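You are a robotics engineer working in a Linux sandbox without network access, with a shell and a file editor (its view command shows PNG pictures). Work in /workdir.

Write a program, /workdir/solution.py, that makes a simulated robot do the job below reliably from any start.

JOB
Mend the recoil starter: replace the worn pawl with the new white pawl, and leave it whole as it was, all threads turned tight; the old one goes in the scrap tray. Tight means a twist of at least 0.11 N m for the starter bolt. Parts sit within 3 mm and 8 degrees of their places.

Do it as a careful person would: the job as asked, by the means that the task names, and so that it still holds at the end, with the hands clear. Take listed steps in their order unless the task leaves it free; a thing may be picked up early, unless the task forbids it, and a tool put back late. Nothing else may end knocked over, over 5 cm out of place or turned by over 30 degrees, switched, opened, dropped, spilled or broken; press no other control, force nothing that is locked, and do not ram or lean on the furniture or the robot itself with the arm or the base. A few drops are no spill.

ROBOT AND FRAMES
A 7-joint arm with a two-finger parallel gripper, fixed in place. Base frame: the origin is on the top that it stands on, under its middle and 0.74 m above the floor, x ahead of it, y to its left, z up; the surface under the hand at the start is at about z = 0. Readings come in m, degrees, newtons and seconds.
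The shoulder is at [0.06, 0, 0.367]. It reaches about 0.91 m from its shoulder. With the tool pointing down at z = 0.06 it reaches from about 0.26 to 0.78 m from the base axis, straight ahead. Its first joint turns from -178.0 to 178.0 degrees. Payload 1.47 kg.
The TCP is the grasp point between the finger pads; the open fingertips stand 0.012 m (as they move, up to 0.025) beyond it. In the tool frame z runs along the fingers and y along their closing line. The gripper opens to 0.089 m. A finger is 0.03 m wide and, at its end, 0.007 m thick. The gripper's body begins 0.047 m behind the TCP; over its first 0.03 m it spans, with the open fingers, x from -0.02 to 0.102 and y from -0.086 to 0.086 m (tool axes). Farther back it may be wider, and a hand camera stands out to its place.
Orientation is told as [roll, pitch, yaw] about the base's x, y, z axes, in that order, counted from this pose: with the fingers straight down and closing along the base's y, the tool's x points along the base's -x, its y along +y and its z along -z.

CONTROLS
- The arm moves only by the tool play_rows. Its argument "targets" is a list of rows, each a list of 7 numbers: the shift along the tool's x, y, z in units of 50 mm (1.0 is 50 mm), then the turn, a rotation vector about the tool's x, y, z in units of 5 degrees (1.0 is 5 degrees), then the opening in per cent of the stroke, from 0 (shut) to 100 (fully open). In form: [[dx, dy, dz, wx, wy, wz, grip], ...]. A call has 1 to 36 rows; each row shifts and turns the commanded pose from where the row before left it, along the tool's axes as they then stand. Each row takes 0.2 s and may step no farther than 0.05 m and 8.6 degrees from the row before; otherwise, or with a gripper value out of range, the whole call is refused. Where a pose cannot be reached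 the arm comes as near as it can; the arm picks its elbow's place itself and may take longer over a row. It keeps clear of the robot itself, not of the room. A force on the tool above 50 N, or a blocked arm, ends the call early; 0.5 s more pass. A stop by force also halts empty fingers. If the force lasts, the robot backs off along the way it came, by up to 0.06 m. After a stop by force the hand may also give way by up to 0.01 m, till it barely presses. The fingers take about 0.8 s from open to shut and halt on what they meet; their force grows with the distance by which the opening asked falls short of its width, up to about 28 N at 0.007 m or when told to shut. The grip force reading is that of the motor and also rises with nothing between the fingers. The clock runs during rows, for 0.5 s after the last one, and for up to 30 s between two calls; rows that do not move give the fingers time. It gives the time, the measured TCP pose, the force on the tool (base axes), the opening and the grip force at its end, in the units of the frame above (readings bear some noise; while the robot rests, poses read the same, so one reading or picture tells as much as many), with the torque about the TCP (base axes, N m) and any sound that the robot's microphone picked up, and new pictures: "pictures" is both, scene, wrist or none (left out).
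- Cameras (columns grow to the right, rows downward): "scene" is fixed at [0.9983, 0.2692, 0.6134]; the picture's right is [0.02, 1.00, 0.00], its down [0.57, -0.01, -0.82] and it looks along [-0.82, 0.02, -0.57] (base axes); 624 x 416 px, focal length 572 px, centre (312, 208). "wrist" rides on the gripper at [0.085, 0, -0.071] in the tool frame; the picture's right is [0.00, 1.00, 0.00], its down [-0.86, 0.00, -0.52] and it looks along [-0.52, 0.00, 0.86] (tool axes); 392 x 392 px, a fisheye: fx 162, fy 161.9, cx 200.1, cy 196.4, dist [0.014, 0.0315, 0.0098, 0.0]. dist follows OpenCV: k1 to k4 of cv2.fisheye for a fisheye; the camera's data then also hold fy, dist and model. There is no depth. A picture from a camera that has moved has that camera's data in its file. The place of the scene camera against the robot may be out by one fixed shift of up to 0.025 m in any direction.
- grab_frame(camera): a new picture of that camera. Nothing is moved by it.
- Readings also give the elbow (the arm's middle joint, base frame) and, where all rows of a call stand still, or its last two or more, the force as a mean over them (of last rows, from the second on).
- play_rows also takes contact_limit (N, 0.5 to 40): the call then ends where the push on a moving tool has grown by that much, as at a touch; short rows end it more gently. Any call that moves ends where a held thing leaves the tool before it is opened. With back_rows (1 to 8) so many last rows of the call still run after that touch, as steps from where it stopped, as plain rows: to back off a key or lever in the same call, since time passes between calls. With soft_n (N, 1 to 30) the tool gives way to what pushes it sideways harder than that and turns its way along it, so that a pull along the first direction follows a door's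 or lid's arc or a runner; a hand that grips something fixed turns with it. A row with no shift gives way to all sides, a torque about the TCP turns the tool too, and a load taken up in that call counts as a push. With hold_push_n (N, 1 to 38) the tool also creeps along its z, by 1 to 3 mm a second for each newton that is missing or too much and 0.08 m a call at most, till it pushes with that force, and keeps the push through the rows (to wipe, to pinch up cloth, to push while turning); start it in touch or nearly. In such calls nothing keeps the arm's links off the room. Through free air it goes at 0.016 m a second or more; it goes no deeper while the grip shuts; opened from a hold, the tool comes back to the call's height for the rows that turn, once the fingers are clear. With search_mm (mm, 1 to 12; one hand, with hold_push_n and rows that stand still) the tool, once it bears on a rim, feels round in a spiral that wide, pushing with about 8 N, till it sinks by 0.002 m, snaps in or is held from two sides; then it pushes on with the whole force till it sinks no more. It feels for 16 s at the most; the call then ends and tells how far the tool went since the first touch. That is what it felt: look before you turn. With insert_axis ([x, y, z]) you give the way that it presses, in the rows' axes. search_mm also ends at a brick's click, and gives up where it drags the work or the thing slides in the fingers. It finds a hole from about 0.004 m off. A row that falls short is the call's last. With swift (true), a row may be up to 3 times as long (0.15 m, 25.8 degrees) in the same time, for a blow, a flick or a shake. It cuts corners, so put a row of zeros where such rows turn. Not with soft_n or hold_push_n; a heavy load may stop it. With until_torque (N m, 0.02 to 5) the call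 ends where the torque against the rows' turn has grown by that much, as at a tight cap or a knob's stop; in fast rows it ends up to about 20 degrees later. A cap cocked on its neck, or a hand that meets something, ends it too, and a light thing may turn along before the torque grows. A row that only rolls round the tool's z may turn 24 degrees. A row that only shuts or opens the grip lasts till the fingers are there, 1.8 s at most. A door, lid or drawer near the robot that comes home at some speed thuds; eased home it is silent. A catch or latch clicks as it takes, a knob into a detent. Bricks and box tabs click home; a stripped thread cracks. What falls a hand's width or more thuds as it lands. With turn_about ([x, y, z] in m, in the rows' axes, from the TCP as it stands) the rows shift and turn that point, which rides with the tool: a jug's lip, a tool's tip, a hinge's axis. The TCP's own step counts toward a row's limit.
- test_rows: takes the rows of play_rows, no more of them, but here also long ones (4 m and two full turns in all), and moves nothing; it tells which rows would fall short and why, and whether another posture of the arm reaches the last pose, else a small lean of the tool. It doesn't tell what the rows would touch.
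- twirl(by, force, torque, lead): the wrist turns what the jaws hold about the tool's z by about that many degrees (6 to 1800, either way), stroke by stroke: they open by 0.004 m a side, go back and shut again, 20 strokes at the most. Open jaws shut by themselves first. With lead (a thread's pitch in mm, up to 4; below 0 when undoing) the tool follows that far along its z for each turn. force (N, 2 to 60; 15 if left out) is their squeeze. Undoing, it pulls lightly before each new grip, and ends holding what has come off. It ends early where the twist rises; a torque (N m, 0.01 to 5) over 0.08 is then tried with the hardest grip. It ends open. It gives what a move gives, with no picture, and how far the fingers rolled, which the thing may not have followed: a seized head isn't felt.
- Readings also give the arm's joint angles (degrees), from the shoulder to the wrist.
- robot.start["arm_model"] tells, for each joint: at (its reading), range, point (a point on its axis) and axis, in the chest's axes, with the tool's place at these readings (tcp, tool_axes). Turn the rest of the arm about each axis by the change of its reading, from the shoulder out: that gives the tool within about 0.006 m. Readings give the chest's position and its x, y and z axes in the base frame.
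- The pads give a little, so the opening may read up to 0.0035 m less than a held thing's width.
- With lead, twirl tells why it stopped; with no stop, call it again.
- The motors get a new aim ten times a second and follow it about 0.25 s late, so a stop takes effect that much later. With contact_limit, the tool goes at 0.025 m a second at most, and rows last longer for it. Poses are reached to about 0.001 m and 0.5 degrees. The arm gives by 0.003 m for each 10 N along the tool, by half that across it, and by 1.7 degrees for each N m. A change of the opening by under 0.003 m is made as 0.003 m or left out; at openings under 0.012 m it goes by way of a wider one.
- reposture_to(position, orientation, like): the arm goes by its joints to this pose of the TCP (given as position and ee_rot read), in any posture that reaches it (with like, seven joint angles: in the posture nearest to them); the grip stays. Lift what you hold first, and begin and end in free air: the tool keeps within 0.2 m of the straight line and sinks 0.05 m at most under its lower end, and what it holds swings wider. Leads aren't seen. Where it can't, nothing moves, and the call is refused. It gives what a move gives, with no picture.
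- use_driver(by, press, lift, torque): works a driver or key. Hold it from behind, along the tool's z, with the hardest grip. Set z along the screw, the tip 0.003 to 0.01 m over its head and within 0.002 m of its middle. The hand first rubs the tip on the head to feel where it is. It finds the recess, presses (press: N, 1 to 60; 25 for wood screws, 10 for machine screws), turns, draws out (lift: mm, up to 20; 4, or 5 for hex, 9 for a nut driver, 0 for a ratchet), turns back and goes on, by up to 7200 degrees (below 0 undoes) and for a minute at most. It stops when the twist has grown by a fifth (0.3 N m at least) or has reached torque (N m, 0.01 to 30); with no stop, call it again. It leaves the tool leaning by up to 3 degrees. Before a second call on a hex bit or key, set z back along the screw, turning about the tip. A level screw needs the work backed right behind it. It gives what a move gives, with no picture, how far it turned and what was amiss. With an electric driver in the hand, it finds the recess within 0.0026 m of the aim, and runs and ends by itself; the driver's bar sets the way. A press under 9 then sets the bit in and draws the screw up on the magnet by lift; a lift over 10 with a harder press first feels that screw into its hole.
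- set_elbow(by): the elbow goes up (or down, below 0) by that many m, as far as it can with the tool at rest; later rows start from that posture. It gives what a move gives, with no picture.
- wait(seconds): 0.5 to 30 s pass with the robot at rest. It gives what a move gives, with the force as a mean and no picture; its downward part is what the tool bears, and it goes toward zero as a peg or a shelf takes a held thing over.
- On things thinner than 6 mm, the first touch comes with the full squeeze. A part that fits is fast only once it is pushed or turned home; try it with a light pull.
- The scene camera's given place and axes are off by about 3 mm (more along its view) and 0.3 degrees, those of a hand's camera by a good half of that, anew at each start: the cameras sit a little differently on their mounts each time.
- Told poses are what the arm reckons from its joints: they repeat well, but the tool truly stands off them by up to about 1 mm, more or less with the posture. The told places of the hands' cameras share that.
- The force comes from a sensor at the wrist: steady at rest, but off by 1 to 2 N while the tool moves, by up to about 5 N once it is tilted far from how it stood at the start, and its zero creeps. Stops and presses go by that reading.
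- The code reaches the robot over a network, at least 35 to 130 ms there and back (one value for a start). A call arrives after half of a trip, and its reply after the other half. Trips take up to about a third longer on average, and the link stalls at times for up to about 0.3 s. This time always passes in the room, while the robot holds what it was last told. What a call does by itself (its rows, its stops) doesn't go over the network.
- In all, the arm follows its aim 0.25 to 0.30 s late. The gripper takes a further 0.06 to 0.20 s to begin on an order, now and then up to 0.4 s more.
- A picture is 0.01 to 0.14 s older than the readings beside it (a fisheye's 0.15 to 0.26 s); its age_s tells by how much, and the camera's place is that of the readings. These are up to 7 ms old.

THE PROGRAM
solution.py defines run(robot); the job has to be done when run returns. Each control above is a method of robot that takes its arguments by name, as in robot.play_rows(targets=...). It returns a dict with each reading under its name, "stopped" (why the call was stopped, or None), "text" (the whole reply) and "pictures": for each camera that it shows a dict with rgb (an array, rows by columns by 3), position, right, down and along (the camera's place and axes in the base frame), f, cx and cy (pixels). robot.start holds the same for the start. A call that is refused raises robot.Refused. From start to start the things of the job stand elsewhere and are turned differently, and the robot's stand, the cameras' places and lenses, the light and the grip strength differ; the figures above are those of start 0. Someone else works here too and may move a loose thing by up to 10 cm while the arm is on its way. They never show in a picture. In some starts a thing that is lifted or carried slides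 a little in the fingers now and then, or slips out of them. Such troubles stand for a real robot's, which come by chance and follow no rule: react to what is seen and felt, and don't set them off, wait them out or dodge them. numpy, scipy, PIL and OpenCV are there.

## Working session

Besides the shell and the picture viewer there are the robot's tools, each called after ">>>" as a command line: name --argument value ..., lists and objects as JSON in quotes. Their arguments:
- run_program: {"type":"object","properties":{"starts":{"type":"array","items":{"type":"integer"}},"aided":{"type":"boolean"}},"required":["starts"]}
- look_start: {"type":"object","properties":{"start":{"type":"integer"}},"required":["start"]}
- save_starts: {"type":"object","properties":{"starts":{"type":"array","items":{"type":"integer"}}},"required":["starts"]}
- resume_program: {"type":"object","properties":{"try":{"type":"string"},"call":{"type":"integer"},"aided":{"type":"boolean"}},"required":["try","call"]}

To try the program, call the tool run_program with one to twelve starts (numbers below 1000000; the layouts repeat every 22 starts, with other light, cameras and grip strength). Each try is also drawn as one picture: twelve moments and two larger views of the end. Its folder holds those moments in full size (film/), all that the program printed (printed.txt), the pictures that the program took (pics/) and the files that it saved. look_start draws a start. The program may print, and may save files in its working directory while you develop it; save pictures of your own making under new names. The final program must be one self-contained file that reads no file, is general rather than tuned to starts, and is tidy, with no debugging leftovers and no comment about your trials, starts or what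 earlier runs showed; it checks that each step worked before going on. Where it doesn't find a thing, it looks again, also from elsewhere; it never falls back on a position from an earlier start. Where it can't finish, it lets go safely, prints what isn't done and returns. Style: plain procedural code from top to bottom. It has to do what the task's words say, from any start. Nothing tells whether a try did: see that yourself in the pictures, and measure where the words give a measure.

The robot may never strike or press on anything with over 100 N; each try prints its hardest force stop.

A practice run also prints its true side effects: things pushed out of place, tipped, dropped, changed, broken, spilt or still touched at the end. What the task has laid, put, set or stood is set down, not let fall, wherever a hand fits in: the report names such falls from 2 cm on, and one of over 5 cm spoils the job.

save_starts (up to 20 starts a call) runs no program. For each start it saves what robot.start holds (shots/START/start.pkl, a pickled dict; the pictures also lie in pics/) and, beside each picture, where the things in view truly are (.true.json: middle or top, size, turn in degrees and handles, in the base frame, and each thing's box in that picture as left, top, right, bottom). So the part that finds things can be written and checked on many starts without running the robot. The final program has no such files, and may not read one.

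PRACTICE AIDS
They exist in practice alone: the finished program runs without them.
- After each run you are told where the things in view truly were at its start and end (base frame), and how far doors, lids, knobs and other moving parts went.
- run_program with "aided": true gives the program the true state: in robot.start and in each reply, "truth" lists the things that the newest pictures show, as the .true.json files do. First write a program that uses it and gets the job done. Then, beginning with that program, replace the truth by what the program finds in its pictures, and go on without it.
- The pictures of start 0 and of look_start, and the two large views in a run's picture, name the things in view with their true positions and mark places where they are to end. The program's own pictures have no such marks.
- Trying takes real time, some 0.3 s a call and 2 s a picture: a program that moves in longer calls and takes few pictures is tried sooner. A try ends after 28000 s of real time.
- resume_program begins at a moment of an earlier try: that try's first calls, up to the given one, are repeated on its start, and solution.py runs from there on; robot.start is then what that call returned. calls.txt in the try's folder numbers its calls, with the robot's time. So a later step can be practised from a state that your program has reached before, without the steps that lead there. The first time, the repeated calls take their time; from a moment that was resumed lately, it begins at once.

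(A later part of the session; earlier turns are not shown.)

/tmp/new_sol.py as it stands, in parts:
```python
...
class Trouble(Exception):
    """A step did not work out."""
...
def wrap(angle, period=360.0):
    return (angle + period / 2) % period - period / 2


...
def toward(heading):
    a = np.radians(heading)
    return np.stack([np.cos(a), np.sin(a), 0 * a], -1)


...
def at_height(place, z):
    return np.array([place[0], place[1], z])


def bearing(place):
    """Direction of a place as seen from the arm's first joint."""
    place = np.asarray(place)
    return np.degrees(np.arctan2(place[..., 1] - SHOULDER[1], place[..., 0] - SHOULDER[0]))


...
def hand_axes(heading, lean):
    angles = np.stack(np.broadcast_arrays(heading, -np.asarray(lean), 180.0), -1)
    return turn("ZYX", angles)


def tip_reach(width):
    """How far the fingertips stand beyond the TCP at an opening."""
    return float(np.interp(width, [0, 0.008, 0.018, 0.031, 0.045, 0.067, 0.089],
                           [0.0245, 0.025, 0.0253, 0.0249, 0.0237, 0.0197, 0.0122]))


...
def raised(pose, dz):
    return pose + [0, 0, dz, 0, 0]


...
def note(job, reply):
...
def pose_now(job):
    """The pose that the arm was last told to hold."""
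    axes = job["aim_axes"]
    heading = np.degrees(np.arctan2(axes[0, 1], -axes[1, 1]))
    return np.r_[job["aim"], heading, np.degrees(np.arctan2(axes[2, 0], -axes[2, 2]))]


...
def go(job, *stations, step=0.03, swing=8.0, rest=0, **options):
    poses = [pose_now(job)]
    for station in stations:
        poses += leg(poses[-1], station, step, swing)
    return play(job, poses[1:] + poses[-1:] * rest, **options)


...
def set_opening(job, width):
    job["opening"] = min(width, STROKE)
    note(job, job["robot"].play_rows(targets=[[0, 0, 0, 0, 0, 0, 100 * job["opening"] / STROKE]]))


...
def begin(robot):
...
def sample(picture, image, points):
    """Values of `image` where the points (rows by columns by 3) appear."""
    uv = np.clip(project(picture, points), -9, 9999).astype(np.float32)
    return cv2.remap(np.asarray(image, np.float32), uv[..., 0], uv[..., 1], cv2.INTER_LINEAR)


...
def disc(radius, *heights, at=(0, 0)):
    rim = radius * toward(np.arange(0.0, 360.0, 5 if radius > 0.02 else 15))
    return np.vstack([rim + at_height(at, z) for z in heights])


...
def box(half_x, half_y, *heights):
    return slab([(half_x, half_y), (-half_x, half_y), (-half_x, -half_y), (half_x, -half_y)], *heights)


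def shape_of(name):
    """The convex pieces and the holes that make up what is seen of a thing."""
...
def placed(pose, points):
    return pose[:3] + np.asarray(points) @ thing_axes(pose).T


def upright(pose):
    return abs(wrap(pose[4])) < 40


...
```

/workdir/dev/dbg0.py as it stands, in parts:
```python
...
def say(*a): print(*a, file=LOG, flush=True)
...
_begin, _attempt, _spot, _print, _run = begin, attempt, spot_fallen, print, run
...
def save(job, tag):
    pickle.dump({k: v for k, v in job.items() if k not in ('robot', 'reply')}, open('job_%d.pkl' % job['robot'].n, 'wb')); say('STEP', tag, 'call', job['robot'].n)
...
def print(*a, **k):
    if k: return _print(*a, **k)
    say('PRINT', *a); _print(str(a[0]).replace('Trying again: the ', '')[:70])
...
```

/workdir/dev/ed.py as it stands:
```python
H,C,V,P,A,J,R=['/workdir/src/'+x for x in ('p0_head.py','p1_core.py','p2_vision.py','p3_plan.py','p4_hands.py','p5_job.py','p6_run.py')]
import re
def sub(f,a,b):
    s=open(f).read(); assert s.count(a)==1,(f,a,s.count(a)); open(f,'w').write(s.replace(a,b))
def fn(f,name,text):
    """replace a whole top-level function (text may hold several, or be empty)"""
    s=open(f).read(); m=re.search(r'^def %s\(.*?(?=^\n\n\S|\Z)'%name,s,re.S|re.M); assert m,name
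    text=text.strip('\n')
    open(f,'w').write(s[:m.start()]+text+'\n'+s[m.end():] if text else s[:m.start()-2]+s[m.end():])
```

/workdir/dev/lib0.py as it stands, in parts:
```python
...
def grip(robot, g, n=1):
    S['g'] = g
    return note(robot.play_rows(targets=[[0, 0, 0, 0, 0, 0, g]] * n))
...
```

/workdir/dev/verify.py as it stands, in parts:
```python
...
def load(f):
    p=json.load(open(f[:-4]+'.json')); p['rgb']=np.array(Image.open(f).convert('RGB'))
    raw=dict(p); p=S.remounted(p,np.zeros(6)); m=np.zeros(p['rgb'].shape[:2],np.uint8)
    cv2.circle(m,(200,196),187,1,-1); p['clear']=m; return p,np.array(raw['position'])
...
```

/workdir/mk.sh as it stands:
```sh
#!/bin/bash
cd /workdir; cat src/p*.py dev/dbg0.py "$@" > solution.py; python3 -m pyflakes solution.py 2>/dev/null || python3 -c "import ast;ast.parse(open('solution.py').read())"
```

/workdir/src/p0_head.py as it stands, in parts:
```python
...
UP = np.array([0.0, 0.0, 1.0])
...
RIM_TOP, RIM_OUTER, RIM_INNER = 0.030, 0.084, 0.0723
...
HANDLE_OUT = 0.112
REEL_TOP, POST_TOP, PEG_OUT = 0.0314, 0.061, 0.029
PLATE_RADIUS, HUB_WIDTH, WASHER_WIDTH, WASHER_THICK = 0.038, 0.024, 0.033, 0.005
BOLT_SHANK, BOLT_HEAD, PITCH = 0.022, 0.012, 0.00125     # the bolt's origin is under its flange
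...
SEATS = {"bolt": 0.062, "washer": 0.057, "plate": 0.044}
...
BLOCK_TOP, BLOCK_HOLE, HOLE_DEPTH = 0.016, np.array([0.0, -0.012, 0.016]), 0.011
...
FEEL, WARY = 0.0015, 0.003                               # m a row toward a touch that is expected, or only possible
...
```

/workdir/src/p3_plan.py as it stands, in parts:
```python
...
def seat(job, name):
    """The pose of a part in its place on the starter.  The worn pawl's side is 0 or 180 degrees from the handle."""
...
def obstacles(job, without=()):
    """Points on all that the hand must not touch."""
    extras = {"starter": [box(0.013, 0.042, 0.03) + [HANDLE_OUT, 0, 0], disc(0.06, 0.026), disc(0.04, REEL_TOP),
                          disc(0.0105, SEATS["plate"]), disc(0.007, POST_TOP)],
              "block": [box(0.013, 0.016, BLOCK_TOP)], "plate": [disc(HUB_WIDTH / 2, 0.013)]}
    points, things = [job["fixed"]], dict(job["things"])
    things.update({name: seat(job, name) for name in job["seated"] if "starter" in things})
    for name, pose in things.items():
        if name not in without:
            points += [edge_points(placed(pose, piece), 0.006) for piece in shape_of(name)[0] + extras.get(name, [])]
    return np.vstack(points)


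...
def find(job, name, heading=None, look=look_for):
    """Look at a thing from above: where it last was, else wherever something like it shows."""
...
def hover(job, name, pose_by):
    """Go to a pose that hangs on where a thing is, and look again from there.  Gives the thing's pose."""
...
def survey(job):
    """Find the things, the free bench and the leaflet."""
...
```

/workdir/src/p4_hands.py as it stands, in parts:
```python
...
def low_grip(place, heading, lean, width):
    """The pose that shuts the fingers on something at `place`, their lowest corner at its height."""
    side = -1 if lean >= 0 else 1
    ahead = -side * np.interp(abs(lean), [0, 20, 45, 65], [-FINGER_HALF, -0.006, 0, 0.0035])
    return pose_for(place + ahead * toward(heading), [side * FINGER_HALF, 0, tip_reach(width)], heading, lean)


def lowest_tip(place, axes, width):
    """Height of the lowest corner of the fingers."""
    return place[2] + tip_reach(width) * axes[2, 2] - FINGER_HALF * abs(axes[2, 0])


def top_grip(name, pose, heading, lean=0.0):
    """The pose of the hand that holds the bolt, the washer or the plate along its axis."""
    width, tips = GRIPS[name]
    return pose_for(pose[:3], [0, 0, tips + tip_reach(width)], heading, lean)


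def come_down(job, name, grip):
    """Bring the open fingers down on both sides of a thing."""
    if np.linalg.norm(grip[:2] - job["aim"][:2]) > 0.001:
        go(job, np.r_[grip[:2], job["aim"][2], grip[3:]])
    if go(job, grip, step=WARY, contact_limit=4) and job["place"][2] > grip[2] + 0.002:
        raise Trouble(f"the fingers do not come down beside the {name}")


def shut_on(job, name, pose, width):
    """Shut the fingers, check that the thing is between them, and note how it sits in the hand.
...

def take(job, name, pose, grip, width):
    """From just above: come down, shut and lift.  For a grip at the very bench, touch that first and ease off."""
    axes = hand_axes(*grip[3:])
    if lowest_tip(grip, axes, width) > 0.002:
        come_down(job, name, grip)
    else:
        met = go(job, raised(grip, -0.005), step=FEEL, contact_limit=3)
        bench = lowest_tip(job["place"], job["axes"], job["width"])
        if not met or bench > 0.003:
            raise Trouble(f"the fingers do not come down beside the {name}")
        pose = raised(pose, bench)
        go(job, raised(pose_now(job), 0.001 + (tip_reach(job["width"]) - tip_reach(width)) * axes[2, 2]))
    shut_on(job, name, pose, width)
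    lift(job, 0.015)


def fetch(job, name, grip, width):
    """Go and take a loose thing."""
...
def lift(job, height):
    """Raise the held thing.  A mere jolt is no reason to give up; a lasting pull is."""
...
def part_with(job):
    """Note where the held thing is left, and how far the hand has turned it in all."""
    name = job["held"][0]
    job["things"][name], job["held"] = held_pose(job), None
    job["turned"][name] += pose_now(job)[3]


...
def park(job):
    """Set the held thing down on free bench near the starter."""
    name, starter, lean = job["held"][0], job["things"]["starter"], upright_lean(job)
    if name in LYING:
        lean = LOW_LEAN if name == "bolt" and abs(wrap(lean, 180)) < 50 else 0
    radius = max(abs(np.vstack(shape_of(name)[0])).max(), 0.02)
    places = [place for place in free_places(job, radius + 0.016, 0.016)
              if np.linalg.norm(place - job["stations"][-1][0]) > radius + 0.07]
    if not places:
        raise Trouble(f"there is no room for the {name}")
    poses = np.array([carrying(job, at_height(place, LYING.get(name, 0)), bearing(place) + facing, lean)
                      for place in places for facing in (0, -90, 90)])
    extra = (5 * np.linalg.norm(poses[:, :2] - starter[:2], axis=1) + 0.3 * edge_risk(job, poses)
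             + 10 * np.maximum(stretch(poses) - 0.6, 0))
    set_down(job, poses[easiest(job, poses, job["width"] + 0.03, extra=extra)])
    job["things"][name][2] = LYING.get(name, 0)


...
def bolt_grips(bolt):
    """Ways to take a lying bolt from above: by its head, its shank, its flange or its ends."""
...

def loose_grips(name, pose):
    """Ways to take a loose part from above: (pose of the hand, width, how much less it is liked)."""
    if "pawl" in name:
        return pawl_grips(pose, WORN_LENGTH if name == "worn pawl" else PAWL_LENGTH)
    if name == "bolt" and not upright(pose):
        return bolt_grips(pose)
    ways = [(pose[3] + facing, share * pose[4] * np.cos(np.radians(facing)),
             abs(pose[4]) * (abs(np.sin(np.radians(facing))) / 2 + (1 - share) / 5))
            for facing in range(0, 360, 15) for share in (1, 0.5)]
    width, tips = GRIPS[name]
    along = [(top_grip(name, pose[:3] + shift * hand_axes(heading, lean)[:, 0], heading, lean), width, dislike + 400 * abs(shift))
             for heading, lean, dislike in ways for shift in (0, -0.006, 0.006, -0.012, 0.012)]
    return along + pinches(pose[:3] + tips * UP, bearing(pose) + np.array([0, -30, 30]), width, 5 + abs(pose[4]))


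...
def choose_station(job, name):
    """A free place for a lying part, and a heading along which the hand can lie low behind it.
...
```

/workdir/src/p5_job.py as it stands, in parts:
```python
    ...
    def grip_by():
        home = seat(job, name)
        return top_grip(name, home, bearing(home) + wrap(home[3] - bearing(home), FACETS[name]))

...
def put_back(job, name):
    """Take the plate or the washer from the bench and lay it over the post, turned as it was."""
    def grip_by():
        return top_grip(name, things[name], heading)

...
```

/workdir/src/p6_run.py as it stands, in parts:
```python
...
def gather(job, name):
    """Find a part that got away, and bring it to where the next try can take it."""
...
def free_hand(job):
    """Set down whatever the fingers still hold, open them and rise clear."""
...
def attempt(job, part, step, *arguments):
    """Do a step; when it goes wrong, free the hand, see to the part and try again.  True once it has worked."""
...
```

View /tmp/m.png

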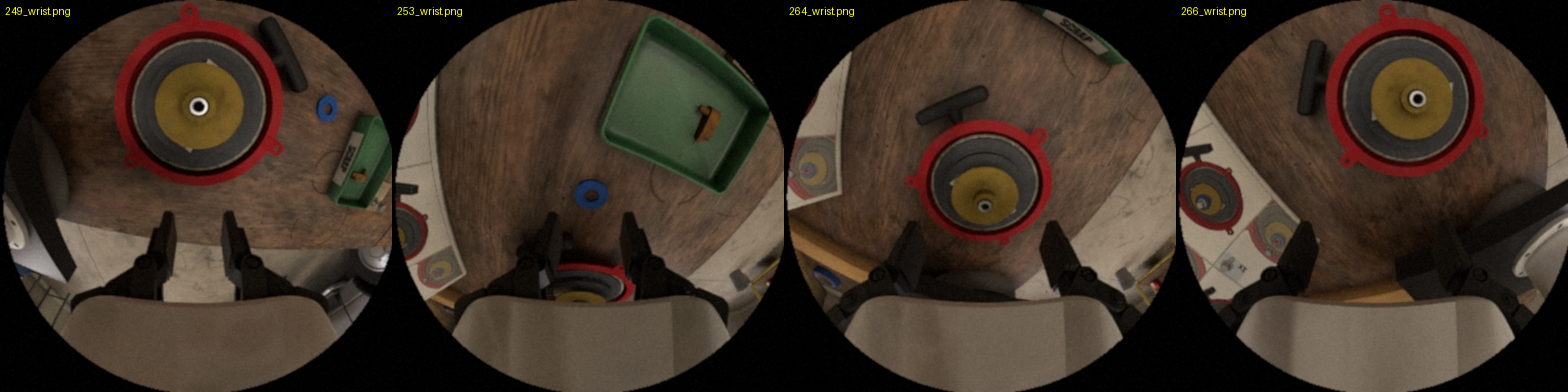

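```bash
cd /workdir && python3 - <<'E'
import glob,re
for f in sorted(glob.glob('runs/*/log.txt')):
    L=open(f).read().split('\n'); step=''
    for i,l in enumerate(L):
        if l.startswith('STEP'): step=l[5:].split(' call')[0]
        if l.startswith('PRINT') and 'slipped from' in l and not any('INJECT' in x for x in L[max(0,i-4):i]):
            prev=[x for x in L[max(0,i-8):i] if ' w 0' in x][-2:]
            print(f.split('/')[1][:13], step[:16], '|', ' > '.join(re.sub(r'.*?#\d+ (\S+) [\d.]+ \[\S+ \S+ (\S+)\].* w (\S+) q \[.*?\] ?(.{0,30}).*', r'\1 z\2 w\3 \4', x) for x in prev))
E
grep -l "washer slipped" runs/*/printed.txt | tr '\n' ' '
```

```text
026_start0 lay_ready pawl | play z0.0779 w0.0068  > play[8] z0.0597 w0.0 stopped in row 4: the held thi
026_start15 put_back plate | play[5] z0.0459 w0.0257  > play z0.1122 w0.0 stopped in row 4: the held thi
028_start16 put_back plate | play[5] z0.0451 w0.024  > play z0.1114 w0.0 stopped in row 11: the held th
028_start7 fit_pawl | play[5] z0.0393 w0.036  > play z0.1006 w0.0 stopped in row 34: the held th
029_start25 insert_bolt | play[5] z0.0717 w0.0139  > play z0.1274 w0.0 stopped in row 5: the held thi
029_start26 take_off washer | play z0.102 w0.0328  > play[8] z0.0495 w0.0 stopped in row 12: the held th
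029_start26 insert_bolt | set_opening z0.058 w0.014  > play[5] z0.0733 w0.0 stopped in row 3: the held thi
029_start27 put_back washer | play[5] z0.0404 w0.0327  > play z0.1049 w0.0 stopped in row 7: the held thi
029_start30 lay_ready pawl | play[5] z0.042 w0.0125  > play z0.0462 w0.0 stopped in row 23: the held th
031_start7 drill | play[5] z0.0727 w0.0156  > play z0.1136 w0.0 stopped in row 2: the held thi
037_start35 put_back plate | set_opening z0.0303 w0.0242  > play[5] z0.0452 w0.0 stopped in row 3: the held thi
043_start44 put_back washer | play z0.0904 w0.0329  > play[3] z0.0871 w0.0 stopped in row 6: the held thi
043_start49 fit_pawl | play[5] z0.0404 w0.036  > play z0.1007 w0.0099 stopped in row 4: the held thi
043_start49 fit_pawl | play[5] z0.0407 w0.036  > play z0.0997 w0.0135 stopped in row 9: the held thi
043_start49 fit_pawl | play[5] z0.0414 w0.0119  > play z0.0457 w0.0 stopped in row 11: the held th
043_start49 put_back washer | play[5] z0.0406 w0.0327  > play z0.108 w0.0 stopped in row 6: the held thi
043_start54 fit_pawl | play[5] z0.0404 w0.0361  > play z0.102 w0.0 stopped in row 4: the held thi
043_start54 insert_bolt | play[5] z0.0722 w0.0141  > play z0.1279 w0.0 stopped in row 9: the held thi
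046_start54 take_off plate | set_opening z0.0742 w0.0239  > play[5] z0.0972 w0.0 stopped in row 5: the held thi
046_start54 put_back washer | play[5] z0.0405 w0.0327  > play z0.1052 w0.0 stopped in row 4: the held thi
054_start1027 put_back washer | play[5] z0.0407 w0.0328  > play z0.1075 w0.0 stopped in row 6: the held thi
054_start1030 put_back plate | play[5] z0.0453 w0.0239  > play z0.1123 w0.0 stopped in row 9: the held thi
054_start1048 put_back plate | play[5] z0.0458 w0.0241  > play z0.1118 w0.0 stopped in row 5: the held thi
055_start1035 take_off plate | set_opening z0.0744 w0.0241  > play[5] z0.0971 w0.0 stopped in row 5: the held thi
055_start1047 stand_bolt | play[5] z0.1207 w0.0139  > play z0.1308 w0.0 stopped in row 19: the held th
055_start1047 stand_bolt | play[5] z0.0402 w0.0139  > play z0.0948 w0.0 stopped in row 30: the held th
055_start1047 stand_bolt | play[5] z0.0444 w0.0161  > play z0.0581 w0.0 stopped in row 13: the held th
055_start1047 take_off washer | play[5] z0.0918 w0.0329  > play z0.1016 w0.0 stopped in row 9: the held thi
058_start108 fit_pawl | play[5] z0.0395 w0.036  > play z0.1002 w0.0 stopped in row 10: the held th
runs/027_start11/printed.txt runs/027_start3/printed.txt runs/027_start4/printed.txt runs/027_start8/printed.txt runs/028_start16/printed.txt runs/028_start17/printed.txt runs/029_start26/printed.txt runs/029_start27/printed.txt runs/043_start44/printed.txt runs/043_start49/printed.txt runs/046_start54/printed.txt runs/054_start1027/printed.txt runs/055_start1047/printed.txt runs/056_start97/printed.txt runs/057_start102/printed.txt runs/065_start127/printed.txt runs/065_start128/printed.txt runs/065_start129/printed.txt 
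```

```bash
cd /workdir && grep -l drill dev/e*.py; cat > dev/e128.py <<'E'
def _run(robot):
    job = begin(robot)
    survey(job)
    job['seated'] = {'plate', 'pawl', 'good pawl'}; job['bolt stands'] = True; job['turned']['washer'] = 0
    job['things']['bolt'] = np.r_[placed(job['things']['block'], BLOCK_HOLE) + .011 * UP, 0, 0]
    save(job, 'ready')
    for n in range(4):
        try:
            free_hand(job); gather(job, 'washer'); print('gathered'); break
        except Trouble as t: print(str(t))
E
./mk.sh dev/e128.py
```

```text
dev/e17.py
```

>>> resume_program --try "065_start128" --call 239 --aided true

```text
start 128: the program ran to its end; ended at 606 s after 64 calls; force stops 0; side effects: st washer is still touched; picture: runs/066_start128/film.png
truly, at the start (base frame, m): recoil starter middle [0.371, 0.163, 0.031], turned 80.0 degrees; white pawl middle [0.376, 0.125, 0.032], turned -100.0 degrees; white pawl middle [0.572, 0.278, 0.011], turned 111.0 degrees; guide plate middle [0.369, 0.155, 0.051], turned 80.0 degrees; brake washer middle [0.369, 0.155, 0.059], turned 80.0 degrees; starter bolt middle [0.369, 0.155, 0.057], turned 80.0 degrees; scrap top [0.586, 0.341, 0.004], turned 14.0 degrees; starter leaflet middle [0.24, 0.505, 0.133], turned 19.0 degrees; scrap tray middle [0.586, 0.341, 0.015], turned 14.0 degrees; pawl block middle [0.592, 0.198, 0.008], turned 14.0 degrees
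truly, at the end (base frame, m): recoil starter middle [0.371, 0.163, 0.031], turned 80.0 degrees; guide plate middle [0.37, 0.155, 0.051], turned 80.0 degrees; brake washer middle [0.413, 0.122, 0.047], turned 13.0 degrees; starter bolt middle [0.595, 0.186, 0.022], turned 50.0 degrees; worn pawl middle [0.586, 0.339, 0.011], turned 125.0 degrees; scrap top [0.586, 0.341, 0.004], turned 14.0 degrees; pawl block middle [0.592, 0.198, 0.008], turned 14.0 degrees; scrap tray middle [0.586, 0.341, 0.015], turned 14.0 degrees; starter leaflet middle [0.24, 0.505, 0.133], turned 19.0 degrees
the washer is not in the fingers
CRASH IndexError('list index out of range')
```

```bash
cd /workdir && cat dev/e17.py; sed -n '/STEP ready/,$p' runs/066_start128/log.txt | grep -A3 "STEP\|spot_fallen washer\|take washer\|shut_on" | grep -v "^--\|= locate\|come_down\|free_hand\|hover\|gather" | sed 's/ q \[.*\] / /' | cut -c1-175 | head -44
```

```text
# bolt drop drill
def _run(robot):
    job = begin(robot); rng = job['robot'].rng
    attempt(job, None, survey); attempt(job, 'pawl', lay_pawl_ready); attempt(job, 'bolt', stand_bolt)
    things = job['things']
    for k in range(3):
        first = [True]
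        def drill(job):
            if first:
                first.pop()
                def bolt_by(): return np.r_[placed(things["block"], BLOCK_HOLE) + (BOLT_SHANK - HOLE_DEPTH) * UP, heading + 30, 0]
                grips = [top_grip("bolt", things["bolt"], things["bolt"][3] + angle) for angle in range(30, 360, 60)]
                heading = grips[easiest(job, grips, 0.03, ("block", "bolt"))][3]
                set_opening(job, 0.03)
                hover(job, "block", lambda: raised(top_grip("bolt", bolt_by(), heading), 0.04))
                job["bolt stands"] = False
                take(job, "bolt", bolt_by(), top_grip("bolt", bolt_by(), heading), BOLT_FLATS)
                p = pose_now(job); p[2] = rng.uniform(.1, .13); go(job, p)
                d = things['starter'][:2] - p[:2]; L = np.linalg.norm(d)
                s = rng.uniform(.01, .06) if k == 0 else L - rng.uniform(.01, .11) if k == 1 else rng.uniform(0, L)
                p[:2] += d / L * s; go(job, p)
                step = np.r_[d / L * .003, 0] @ job['axes'] / .05
                job['robot'].play_rows(targets=[[*step, 0, 0, 0, 40]] * 3); note(job, job['robot'].play_rows(targets=[[0] * 7])); job['aim'] = job['place']
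                print('DROP %d %.3f of %.3f' % (k, s, L))
                raise Trouble('dropped')
            stand_bolt(job)
        ok = attempt(job, 'bolt', drill)
        hand_picture(job); t = [t for t in TRUTH if t['name'] == 'starter bolt']
        print('END', ) if not t else print('END %s off %.0f tilt %d call %d' % (ok, 1000 * np.linalg.norm(placed(things['block'], BLOCK_HOLE)[:2] - t[0]['centre'][:2]), t[0]['tilt'], job['robot'].n))
        if not ok: break
STEP ready call 25
    #26 play[8] 528.3 [0.3727, 0.1548, 0.1398] [146.4   0. ] err [ 0.2 -0.5 -0.2] F [0.1, 0.1, 0.2] M 0.01 w 0.0887 
#33 spot_fallen washer . [ 0.3701  0.1551  0.     80.0319  0.    ]
    T brake washer [0.414, 0.122, 0.033] 14.0 28 [0.02, 0.046]
   = spot_fallen ([  0.4136   0.1217   0.0337 138.2771  29.273 ], 0.7541)
    #34 play 543.9 [0.5008, 0.1366, 0.129] [159.7   0. ] err [-0.2  0.1 -0. ] F [0.0, 0.2, -0.1] M 0.01 w 0.0887 
#39 spot_fallen washer . [  0.4136   0.1217   0.0337 138.2771  29.273 ]
    T brake washer [0.414, 0.122, 0.033] 14.0 28 [0.02, 0.046]
   = spot_fallen ([  0.4139   0.1221   0.0343 126.9575  28.8561], 0.7348)
#45 take washer [  0.4139   0.1221   0.0343 126.9575  28.8561] [  0.423    0.115    0.0561 321.9575 -27.8729] 0.0330
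    #46 play[4] 570.9 [0.4237, 0.1148, 0.0581] [-38.  -27.9] err [ 0.6 -0.2  0.3] F [-0.3, -0.3, 1.0] M 0.01 w 0.0452 stopped in row 12: the force on the tool changed by as mu
#46 shut_on washer [  0.4139   0.1221   0.0343 126.9575  28.8561] 0.0330
    #47 set_opening 572.3 [0.4233, 0.1143, 0.0578] [-38.  -27.9] err [ 0.2 -0.7 -0. ] F [0.1, -0.1, 0.0] M 0.01 w 0.0 
PRINT the washer is not in the fingers
#56 spot_fallen washer . [  0.4139   0.1221   0.0343 126.9575  28.8561]
    T brake washer [0.414, 0.122, 0.033] 13.0 27 [0.02, 0.046]
   = spot_fallen ([  0.4138   0.1223   0.0333 131.1681  24.5209], 0.7517)
#61 take washer [  0.4138   0.1223   0.0333 131.1681  24.5209] [  0.418    0.1194   0.0575 326.1681 -11.8427] 0.0330
    #62 play[4] 602.7 [0.4182, 0.1189, 0.057] [-33.8 -11.8] err [ 0.1 -0.5 -0.4] F [0.0, -0.2, 0.0] M 0.0 w 0.0452 
#62 shut_on washer [  0.4138   0.1223   0.0333 131.1681  24.5209] 0.0330
    #63 set_opening 604.5 [0.4184, 0.1188, 0.0575] [-33.8 -11.8] err [ 0.3 -0.6  0.1] F [0.2, -0.5, 1.1] M 0.01 w 0.0339 
    #64 play[5] 605.9 [0.4179, 0.1188, 0.0716] [-33.8 -11.8] err [-0.1 -0.5 -0.7] F [0.0, -0.2, -0.1] M -0.01 w 0.0339 
#64 park
```

```bash
cd /workdir && python3 - <<'E'
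import pickle, sys, numpy as np
sys.path.insert(0,'keep'); import v4 as s
name, middle, pics, truth, job = pickle.load(open('runs/062_start108/fall_299.pkl','rb'))
st=job['things']['starter']; r=np.arange(.04,.08,.001)
for z in (0.0314,0.024):
    g=s.at_height(st,z)+np.multiply.outer(r,s.toward(np.arange(0.,360,3)))
    print(z,' '.join('%d:%d'%(1000*a+.5,b) for a,b in zip(r,np.mean([np.median(s.sample(p,p['rgb'],g)[...,1],1) for p in pics],0))))
exec(open('/workdir/dev/ed.py').read())
fn(A, 'take', '''def take(job, name, pose, grip, width):
    """From just above: come down, shut and lift.  At the very bench, or beside the thin washer, touch ground first and ease off."""
    axes = hand_axes(*grip[3:])
    tips = lowest_tip(grip, axes, width)
    aloft = tips > 0.002
    if aloft and name != "washer":
        come_down(job, name, grip)
    else:
        met = go(job, raised(grip, -0.005), step=FEEL, contact_limit=3)
        ground = lowest_tip(job["place"], job["axes"], job["width"])
        if not (met or aloft) or ground > 0.003 + aloft * tips:
            raise Trouble(f"the fingers do not come down beside the {name}")
        pose = raised(pose, 0 if aloft else ground)
        go(job, raised(pose_now(job), 0.001 + (tip_reach(job["width"]) - tip_reach(width)) * axes[2, 2]))
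    shut_on(job, name, pose, width)
    lift(job, 0.015)
''')
sub(A, 'def loose_grips(name, pose):', '''def washer_grips(washer):
    """Ways to take a washer across its level diameter.  A leaning hand gets the corners of its fingers into a narrow place."""
    middle, grips = placed(washer, WASHER_THICK / 2 * UP), []
    for lean, shift in [(lean, 0) for lean in (0, -15, 15, -28, 28, -40, 40)] + [(0, -0.007), (0, 0.007)]:
        foot = at_height(middle, max(middle[2] - WASHER_THICK / 2 - 0.00006 * abs(lean), 0))
        grips += [(low_grip(foot + shift * toward(washer[3] + facing), washer[3] + facing, lean, WASHER_WIDTH), WASHER_WIDTH,
                   abs(wrap(washer[4], 180) * np.sin(np.radians(facing))) / 4 + abs(lean) / 40 + 200 * abs(shift))
                  for facing in range(0, 360, 15)]
    return grips


def loose_grips(name, pose):''')
sub(A, '''    if name == "bolt" and not upright(pose):
        return bolt_grips(pose)''', '''    if name == "washer":
        return washer_grips(pose)
    if name == "bolt" and not upright(pose):
        return bolt_grips(pose)''')
sub(A, '''    radius = max(abs(np.vstack(shape_of(name)[0])).max(), 0.02)''', '''    elif name == "washer":
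        lean = np.clip(wrap(lean, 180), -30, 45)
    radius = max(abs(np.vstack(shape_of(name)[0])).max(), 0.02)''')
E
```

```text
0.0314 40:77 41:77 42:76 43:77 44:77 45:76 46:77 47:77 48:76 49:72 50:67 51:65 52:65 53:67 54:69 55:70 56:72 57:72 58:71 59:70 60:71 61:75 62:94 63:89 64:87 65:40 66:9 67:8 68:8 69:9 70:7 71:7 72:22 73:39 74:39 75:37 76:36 77:36 78:36 79:36
0.024 40:76 41:76 42:76 43:76 44:77 45:77 46:77 47:77 48:76 49:75 50:73 51:72 52:68 53:66 54:67 55:68 56:68 57:70 58:71 59:72 60:72 61:72 62:72 63:69 64:73 65:102 66:125 67:101 68:42 69:8 70:7 71:8 72:8 73:9 74:10 75:22 76:34 77:36 78:37 79:38
```

```bash
cd /workdir && python3 - <<'E'
exec(open('/workdir/dev/ed.py').read())
sub(P, '''    extras = {"starter": [box(0.013, 0.042, 0.03) + [HANDLE_OUT, 0, 0], disc(0.06, 0.026), disc(0.04, REEL_TOP),
                          disc(0.0105, SEATS["plate"]), disc(0.007, POST_TOP)],
              "block": [box(0.013, 0.016, BLOCK_TOP)], "plate": [disc(HUB_WIDTH / 2, 0.013)]}''',
'''    extras = {"starter": [box(0.013, 0.042, 0.03) + [HANDLE_OUT, 0, 0]] + [disc(*ring) for ring in RINGS],
              "block": [box(0.013, 0.016, BLOCK_TOP)], "plate": [disc(0.025, 0.003), disc(HUB_WIDTH / 2, 0.013)]}''')
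sub(H, "PLATE_RADIUS, HUB_WIDTH,", '''RINGS = [(RIM_INNER, RIM_TOP), (0.066, 0.024), (0.058, 0.024), (0.0495, REEL_TOP), (0.04, REEL_TOP),
         (0.0105, 0.044), (0.007, POST_TOP)]             # radius and height, from the rim in to the post
PLATE_RADIUS, HUB_WIDTH,''')
E
cat > dev/e20.py <<'E'

# washer drop drill
def where(job):
    for cam in ('wrist', 'scene'):
        for t in job['robot'].grab_frame(camera=cam).get('truth') or []:
            if t['name'] == 'brake washer': return np.linalg.norm(t['centre'][:2] - job['things']['starter'][:2]), t['centre'][2], t['tilt']
    return 9, 9, 9
def _run(robot):
    job = begin(robot); rng = job['robot'].rng
    attempt(job, None, survey); find(job, 'pawl'); choose_station(job, 'pawl'); attempt(job, 'pawl', lay_pawl_ready); attempt(job, 'bolt', stand_bolt)
    things, out = job['things'], []
    for k in range(10):
        calls = [0]
        def drill(job):
            calls[0] += 1
            if calls[0] == 1:
                name = 'washer'; grip_by = lambda: top_grip(name, seat(job, name), bearing(seat(job, name)))
                set_opening(job, .047); hover(job, "starter", lambda: raised(grip_by(), 0.035)); come_down(job, name, grip_by())
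                shut_on(job, name, seat(job, name), WASHER_WIDTH); lift(job, .026)
                r, a, low = rng.uniform(.005, .1), rng.uniform(0, 360), rng.random() < .5
                d, v = toward(a), .01 if low else .02
                p = pose_now(job); p[:3] += d * (r + 1.7 * v); go(job, p, rest=2)
                if low: p[2] += (.04 if r > .075 else .057 if r > .045 else .07) - .083; go(job, p, step=.005)
                step = -d * v @ job['axes'] / .05
                job['robot'].play_rows(targets=[[*step, 0, 0, 0, 0], [*step, 0, 0, 0, 50], [0, 0, -.4, 0, 0, 0, 50]])
                note(job, job['robot'].wait(seconds=5)); job['aim'] = job['place']; part_with(job); job['opening'] = .0445
                go(job, np.r_[job['aim'][:2], .17, pose_now(job)[3:]])
                say('DROP low %d r %.3f ->' % (low, r), '%.3f z %.3f tilt %d' % where(job))
                raise Trouble('dropped')
            put_back(job, 'washer')
        n0 = NP[0]; ok = attempt(job, 'washer', drill)
        say('END', ok, NP[0] - n0 - 1, '%.3f z %.3f tilt %d' % where(job)); out.append(NP[0] - n0 - 1)
        if not ok: break
    _print(out)
NP = [0]
def print(*a, **k):
    if k: return _print(*a, **k)
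    say('PRINT', *a); NP[0] += 1
    if 'not to be seen' in a[0]:
        NP.append(0)
        if len(NP) > 3: raise KeyError('lost')
E
cat > dev/drops.py <<'E'
import sys,glob
for f in sorted(glob.glob('/workdir/runs/%s*/log.txt'%sys.argv[1])):
    cur=None; rows=[]
    for l in open(f):
        if l.startswith('STEP drill'): call=l.split()[-1]
        if l.startswith('DROP'): cur=[f.split('/')[-2][9:],'#'+call,l[5:].strip(),[], 'LOST']; rows.append(cur)
        elif cur and l.startswith('PRINT') and 'dropped' not in l: cur[3].append(l.strip()[-14:])
        elif cur and l.startswith('END'): cur[4]=l[4:].strip(); cur=None
    for r in rows: print(*r)
E
./mk.sh dev/e20.py; ./ck | sed -n '1p;$p'
```

```text
unused []
smoke ok
```

>>> run_program --starts '[2105,2107,2108,2114,2119,2123]' --aided true

```text
start 2105: the program ran to its end; ended at 1198 s after 577 calls; force stops 0; side effects: st housing is still touched; picture: runs/067_start2105/film.png
truly, at the start (base frame, m): recoil starter middle [0.334, 0.089, 0.031], turned 3.0 degrees; white pawl middle [0.498, -0.085, 0.006], turned 100.0 degrees; guide plate middle [0.326, 0.088, 0.051], turned 3.0 degrees; brake washer middle [0.326, 0.088, 0.059], turned 3.0 degrees; starter bolt middle [0.326, 0.088, 0.057], turned 3.0 degrees; worn pawl middle [0.355, 0.102, 0.032], turned 3.0 degrees; scrap top [0.665, 0.133, 0.004], turned -5.0 degrees; pawl block middle [0.532, -0.056, 0.008], turned -13.0 degrees; scrap tray middle [0.665, 0.133, 0.015], turned -5.0 degrees; starter leaflet middle [0.314, 0.403, 0.133], turned 1.0 degrees
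truly, at the end (base frame, m): recoil starter middle [0.337, 0.122, 0.03], turned 28.0 degrees; white pawl middle [0.652, -0.032, 0.006], turned 176.0 degrees; guide plate middle [0.331, 0.118, 0.05], turned 29.0 degrees; brake washer middle [0.453, 0.178, 0.003], turned -93.0 degrees; starter bolt middle [0.53, -0.068, 0.022], turned -37.0 degrees; worn pawl middle [0.35, 0.143, 0.032], turned 28.0 degrees; scrap top [0.665, 0.133, 0.004], turned -5.0 degrees; scrap tray middle [0.665, 0.133, 0.015], turned -5.0 degrees; pawl block middle [0.532, -0.056, 0.008], turned -13.0 degrees; starter leaflet middle [0.314, 0.403, 0.133], turned 1.0 degrees
[0, 0, 0, 0, 1, 9]

start 2107: the program ran to its end; ended at 1541 s after 764 calls; force stops 1, the hardest at 50 N; side effects: none; picture: runs/067_start2107/film.png
truly, at the start (base frame, m): recoil starter middle [0.302, 0.129, 0.031], turned 47.0 degrees; white pawl middle [0.519, -0.028, 0.011], turned -116.0 degrees; guide plate middle [0.297, 0.123, 0.051], turned 47.0 degrees; brake washer middle [0.297, 0.123, 0.059], turned 47.0 degrees; starter bolt middle [0.297, 0.123, 0.057], turned 47.0 degrees; worn pawl middle [0.308, 0.153, 0.032], turned 47.0 degrees; scrap top [0.565, 0.129, 0.004], turned -86.0 degrees; scrap tray middle [0.565, 0.129, 0.015], turned -86.0 degrees; starter leaflet middle [0.367, 0.453, 0.133], turned 4.0 degrees; pawl block middle [0.656, 0.091, 0.008], turned 3.0 degrees
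truly, at the end (base frame, m): recoil starter middle [0.305, 0.133, 0.031], turned 54.0 degrees; white pawl middle [0.293, 0.096, 0.032], turned -124.0 degrees; white pawl middle [0.453, 0.055, 0.006], turned -159.0 degrees; guide plate middle [0.301, 0.126, 0.051], turned 52.0 degrees; brake washer middle [0.301, 0.127, 0.06], turned -65.0 degrees; starter bolt middle [0.657, 0.079, 0.022], turned 38.0 degrees; scrap top [0.565, 0.129, 0.004], turned -86.0 degrees; starter leaflet middle [0.367, 0.453, 0.133], turned 4.0 degrees; scrap tray middle [0.565, 0.129, 0.015], turned -86.0 degrees; length of timber middle [-0.059, 0.354, 0.019], turned 90.0 degrees; pawl block middle [0.656, 0.091, 0.008], turned 3.0 degrees
[0, 2, 0, 0, 0, 0, 0, 0, 1, 1]

start 2108: the program ran to its end; ended at 1594 s after 748 calls; force stops 0; side effects: st housing is still touched; picture: runs/067_start2108/film.png
truly, at the start (base frame, m): recoil starter middle [0.371, 0.163, 0.031], turned 80.0 degrees; white pawl middle [0.376, 0.125, 0.032], turned -100.0 degrees; white pawl middle [0.572, 0.278, 0.011], turned 111.0 degrees; guide plate middle [0.369, 0.155, 0.051], turned 80.0 degrees; brake washer middle [0.369, 0.155, 0.059], turned 80.0 degrees; starter bolt middle [0.369, 0.155, 0.057], turned 80.0 degrees; scrap top [0.586, 0.341, 0.004], turned 14.0 degrees; pawl block middle [0.592, 0.198, 0.008], turned 14.0 degrees; scrap tray middle [0.586, 0.341, 0.015], turned 14.0 degrees; starter leaflet middle [0.24, 0.505, 0.133], turned 19.0 degrees
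truly, at the end (base frame, m): recoil starter middle [0.371, 0.163, 0.031], turned 80.0 degrees; white pawl middle [0.376, 0.124, 0.032], turned -100.0 degrees; white pawl middle [0.688, 0.186, 0.006], turned 179.0 degrees; guide plate middle [0.37, 0.155, 0.051], turned 80.0 degrees; brake washer middle [0.323, 0.226, 0.017], turned 40.0 degrees; starter bolt middle [0.594, 0.186, 0.022], turned 50.0 degrees; worn pawl middle [0.363, 0.186, 0.032], turned 80.0 degrees; scrap top [0.586, 0.341, 0.004], turned 14.0 degrees; starter leaflet middle [0.24, 0.505, 0.133], turned 19.0 degrees; pawl block middle [0.591, 0.198, 0.008], turned 14.0 degrees; scrap tray middle [0.586, 0.341, 0.015], turned 14.0 degrees
[0, 0, 1, 9]

start 2114: the program ran to its end; ended at 1346 s after 685 calls; force stops 1, the hardest at 50 N; side effects: none; picture: runs/067_start2114/film.png
truly, at the start (base frame, m): recoil starter middle [0.305, 0.154, 0.031], turned -7.0 degrees; white pawl middle [0.589, 0.101, 0.011], turned 150.0 degrees; guide plate middle [0.297, 0.156, 0.051], turned -7.0 degrees; brake washer middle [0.297, 0.156, 0.059], turned -7.0 degrees; starter bolt middle [0.297, 0.156, 0.057], turned -7.0 degrees; scrap top [0.598, 0.297, 0.004], turned 11.0 degrees; starter leaflet middle [0.281, 0.461, 0.133], turned 27.0 degrees; scrap tray middle [0.598, 0.297, 0.015], turned 11.0 degrees; pawl block middle [0.596, 0.154, 0.008], turned 11.0 degrees
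truly, at the end (base frame, m): recoil starter middle [0.307, 0.153, 0.031], turned -7.0 degrees; white pawl middle [0.492, 0.116, 0.006], turned -152.0 degrees; guide plate middle [0.3, 0.154, 0.051], turned -7.0 degrees; brake washer middle [0.299, 0.155, 0.06], turned -57.0 degrees; starter bolt middle [0.598, 0.142, 0.022], turned -14.0 degrees; scrap top [0.598, 0.297, 0.004], turned 11.0 degrees; starter leaflet middle [0.281, 0.461, 0.133], turned 27.0 degrees; pawl block middle [0.595, 0.154, 0.008], turned 11.0 degrees; scrap tray middle [0.598, 0.297, 0.015], turned 11.0 degrees; length of timber middle [-0.149, 0.313, 0.019], turned 98.0 degrees
[0, 0, 0, 0, 0, 1, 0, 0, 0, 0]

start 2119: the program ran to its end; ended at 992 s after 482 calls; force stops 0; side effects: st housing is still touched; picture: runs/067_start2119/film.png
truly, at the start (base frame, m): recoil starter middle [0.377, 0.257, 0.031], turned 35.0 degrees; white pawl middle [0.354, 0.226, 0.032], turned -145.0 degrees; white pawl middle [0.576, 0.325, 0.011], turned 83.0 degrees; guide plate middle [0.371, 0.252, 0.051], turned 35.0 degrees; brake washer middle [0.371, 0.252, 0.059], turned 35.0 degrees; starter bolt middle [0.371, 0.252, 0.057], turned 35.0 degrees; worn pawl middle [0.387, 0.279, 0.032], turned 35.0 degrees; scrap top [0.497, 0.511, 0.004], turned 31.0 degrees; pawl block middle [0.542, 0.375, 0.008], turned 31.0 degrees
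truly, at the end (base frame, m): recoil starter middle [0.375, 0.256, 0.031], turned 34.0 degrees; white pawl middle [0.351, 0.226, 0.032], turned -146.0 degrees; white pawl middle [0.136, 0.353, 0.006], turned -74.0 degrees; guide plate middle [0.369, 0.252, 0.051], turned 34.0 degrees; brake washer middle [0.281, 0.267, 0.017], turned 66.0 degrees; starter bolt middle [0.55, 0.364, 0.022], turned 7.0 degrees; worn pawl middle [0.386, 0.278, 0.032], turned 34.0 degrees; scrap top [0.497, 0.511, 0.004], turned 31.0 degrees; pawl block middle [0.543, 0.375, 0.008], turned 31.0 degrees; scrap tray middle [0.497, 0.511, 0.015], turned 31.0 degrees; starter leaflet middle [0.038, 0.533, 0.133], turned 23.0 degrees
[0, 0, 0, 0, 9]

start 2123: the program ran to its end; ended at 645 s after 304 calls; force stops 0; side effects: none; picture: runs/067_start2123/film.png
truly, at the start (base frame, m): recoil starter middle [0.367, 0.055, 0.031], turned -20.0 degrees; white pawl middle [0.739, 0.06, 0.011], turned -110.0 degrees; guide plate middle [0.359, 0.058, 0.051], turned -20.0 degrees; brake washer middle [0.359, 0.058, 0.059], turned -20.0 degrees; starter bolt middle [0.359, 0.058, 0.057], turned -20.0 degrees; worn pawl middle [0.391, 0.06, 0.032], turned -20.0 degrees; scrap top [0.691, 0.17, 0.004], turned -1.0 degrees; pawl block middle [0.659, 0.03, 0.008], turned -1.0 degrees
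truly, at the end (base frame, m): recoil starter middle [0.367, 0.055, 0.031], turned -18.0 degrees; white pawl middle [0.328, 0.055, 0.032], turned 162.0 degrees; white pawl middle [0.559, 0.003, 0.006], turned -167.0 degrees; guide plate middle [0.359, 0.058, 0.051], turned -18.0 degrees; brake washer middle [0.31, -0.015, 0.017], turned -30.0 degrees; starter bolt middle [0.66, 0.019, 0.022], turned -28.0 degrees; worn pawl middle [0.391, 0.06, 0.032], turned -18.0 degrees; scrap top [0.691, 0.17, 0.004], turned -1.0 degrees; pawl block middle [0.66, 0.031, 0.008], turned 0.0 degrees; scrap tray middle [0.691, 0.17, 0.015], turned -1.0 degrees; starter leaflet middle [0.471, 0.413, 0.133], turned 0.0 degrees
[9]
```

```bash
cd /workdir && python3 dev/drops.py 067 | sed 's/True \([0-9]\) 0.00[01] z 0.059 tilt [01]/ok/; s/ \[\]//'
```

```text
2105 #115 low 0 r 0.057 -> 0.058 z 0.035 tilt 9 True 0 0.001 z 0.060 tilt 0
2105 #169 low 0 r 0.031 -> 0.034 z 0.049 tilt 0 True 0 0.001 z 0.060 tilt 0
2105 #224 low 1 r 0.030 -> 0.032 z 0.049 tilt 0 True 0 0.001 z 0.060 tilt 0
2105 #281 low 1 r 0.086 -> 0.120 z 0.003 tilt 180 True 0 0.001 z 0.060 tilt 180
2105 #343 low 1 r 0.064 -> 0.063 z 0.035 tilt 172 ['om the fingers'] True 1 0.001 z 0.060 tilt 180
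2105 #412 low 0 r 0.088 -> 0.104 z 0.003 tilt 0 ['s out of reach', 'ide the washer', 'ide the washer', 'ide the washer', 'ide the washer', 'ide the washer', 'ide the washer', 'ide the washer', 'ide the washer'] False 9 0.155 z 0.003 tilt 0
2107 #121 low 0 r 0.043 -> 0.056 z 0.036 tilt 38 True 0 0.001 z 0.060 tilt 0
2107 #175 low 0 r 0.027 -> 0.055 z 0.034 tilt 30 ['ide the washer', 'in the fingers'] True 2 0.001 z 0.060 tilt 0
2107 #269 low 1 r 0.081 -> 0.124 z 0.003 tilt 180 True 0 0.001 z 0.060 tilt 180
2107 #323 low 0 r 0.078 -> 0.128 z 0.003 tilt 0 True 0 0.000 z 0.060 tilt 0
2107 #377 low 1 r 0.007 -> 0.013 z 0.058 tilt 38 True 0 0.001 z 0.060 tilt 0
2107 #431 low 1 r 0.064 -> 0.065 z 0.032 tilt 11 True 0 0.000 z 0.060 tilt 0
2107 #491 low 0 r 0.016 -> 0.019 z 0.057 tilt 32 True 0 0.000 z 0.060 tilt 0
2107 #542 low 1 r 0.057 -> 0.062 z 0.035 tilt 8 True 0 0.001 z 0.060 tilt 0
2107 #601 low 1 r 0.090 -> 0.135 z 0.003 tilt 180 ['om the fingers'] True 1 0.001 z 0.060 tilt 180
2107 #674 low 1 r 0.045 -> 0.055 z 0.034 tilt 153 ['om the fingers'] True 1 0.002 z 0.060 tilt 180
2108 #129 low 0 r 0.022 -> 0.019 z 0.056 tilt 29 True 0 0.001 z 0.060 tilt 0
2108 #179 low 1 r 0.066 -> 0.068 z 0.032 tilt 11 True 0 0.000 z 0.060 tilt 0
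2108 #232 low 1 r 0.037 -> 0.055 z 0.034 tilt 28 ['in the fingers'] True 1 0.000 z 0.060 tilt 0
2108 #302 low 0 r 0.086 -> 0.085 z 0.017 tilt 92 ['ide the washer', 'ide the washer', 'ide the washer', 'ide the washer', 'ide the washer', 'ide the washer', 'ide the washer', 'ide the washer', 'ide the washer'] False 9 0.084 z 0.017 tilt 92
2114 #121 low 0 r 0.090 -> 0.124 z 0.003 tilt 180 True 0 0.001 z 0.060 tilt 180
2114 #165 low 1 r 0.061 -> 0.065 z 0.035 tilt 173 True 0 0.000 z 0.060 tilt 180
2114 #223 low 0 r 0.052 -> 0.048 z 0.039 tilt 137 True 0 0.001 z 0.060 tilt 180
2114 #279 low 0 r 0.050 -> 0.061 z 0.035 tilt 172 True 0 0.000 z 0.060 tilt 180
2114 #332 low 0 r 0.056 -> 0.059 z 0.035 tilt 172 True 0 0.000 z 0.060 tilt 180
2114 #387 low 0 r 0.060 -> 0.061 z 0.035 tilt 172 ['in the fingers'] True 1 0.001 z 0.060 tilt 180
2114 #458 low 1 r 0.059 -> 0.065 z 0.035 tilt 173 True 0 0.001 z 0.060 tilt 180
2114 #516 low 1 r 0.006 -> 0.014 z 0.058 tilt 143 True 0 0.001 z 0.060 tilt 180
2114 #573 low 0 r 0.006 -> 0.054 z 0.033 tilt 152 True 0 0.000 z 0.060 tilt 180
2114 #632 low 0 r 0.032 -> 0.054 z 0.034 tilt 153 True 0 0.000 z 0.060 tilt 180
2119 #128 low 0 r 0.012 -> 0.020 z 0.056 tilt 29 True 0 0.002 z 0.060 tilt 0
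2119 #180 low 1 r 0.053 -> 0.059 z 0.035 tilt 9 True 0 0.001 z 0.060 tilt 0
2119 #233 low 1 r 0.048 -> 0.056 z 0.034 tilt 27 True 0 0.003 z 0.060 tilt 0
2119 #289 low 0 r 0.094 -> 0.120 z 0.003 tilt 180 True 0 0.001 z 0.060 tilt 180
2119 #336 low 1 r 0.043 -> 0.088 z 0.017 tilt 77 ['ide the washer', 'ide the washer', 'ide the washer', 'ide the washer', 'ide the washer', 'ide the washer', 'ide the washer', 'ide the washer', 'ide the washer'] False 9 0.088 z 0.017 tilt 77
2123 #152 low 1 r 0.091 -> 0.088 z 0.017 tilt 77 ['ide the washer', 'ide the washer', 'ide the washer', 'ide the washer', 'ide the washer', 'ide the washer', 'ide the washer', 'ide the washer', 'ide the washer'] False 9 0.087 z 0.017 tilt 77
```

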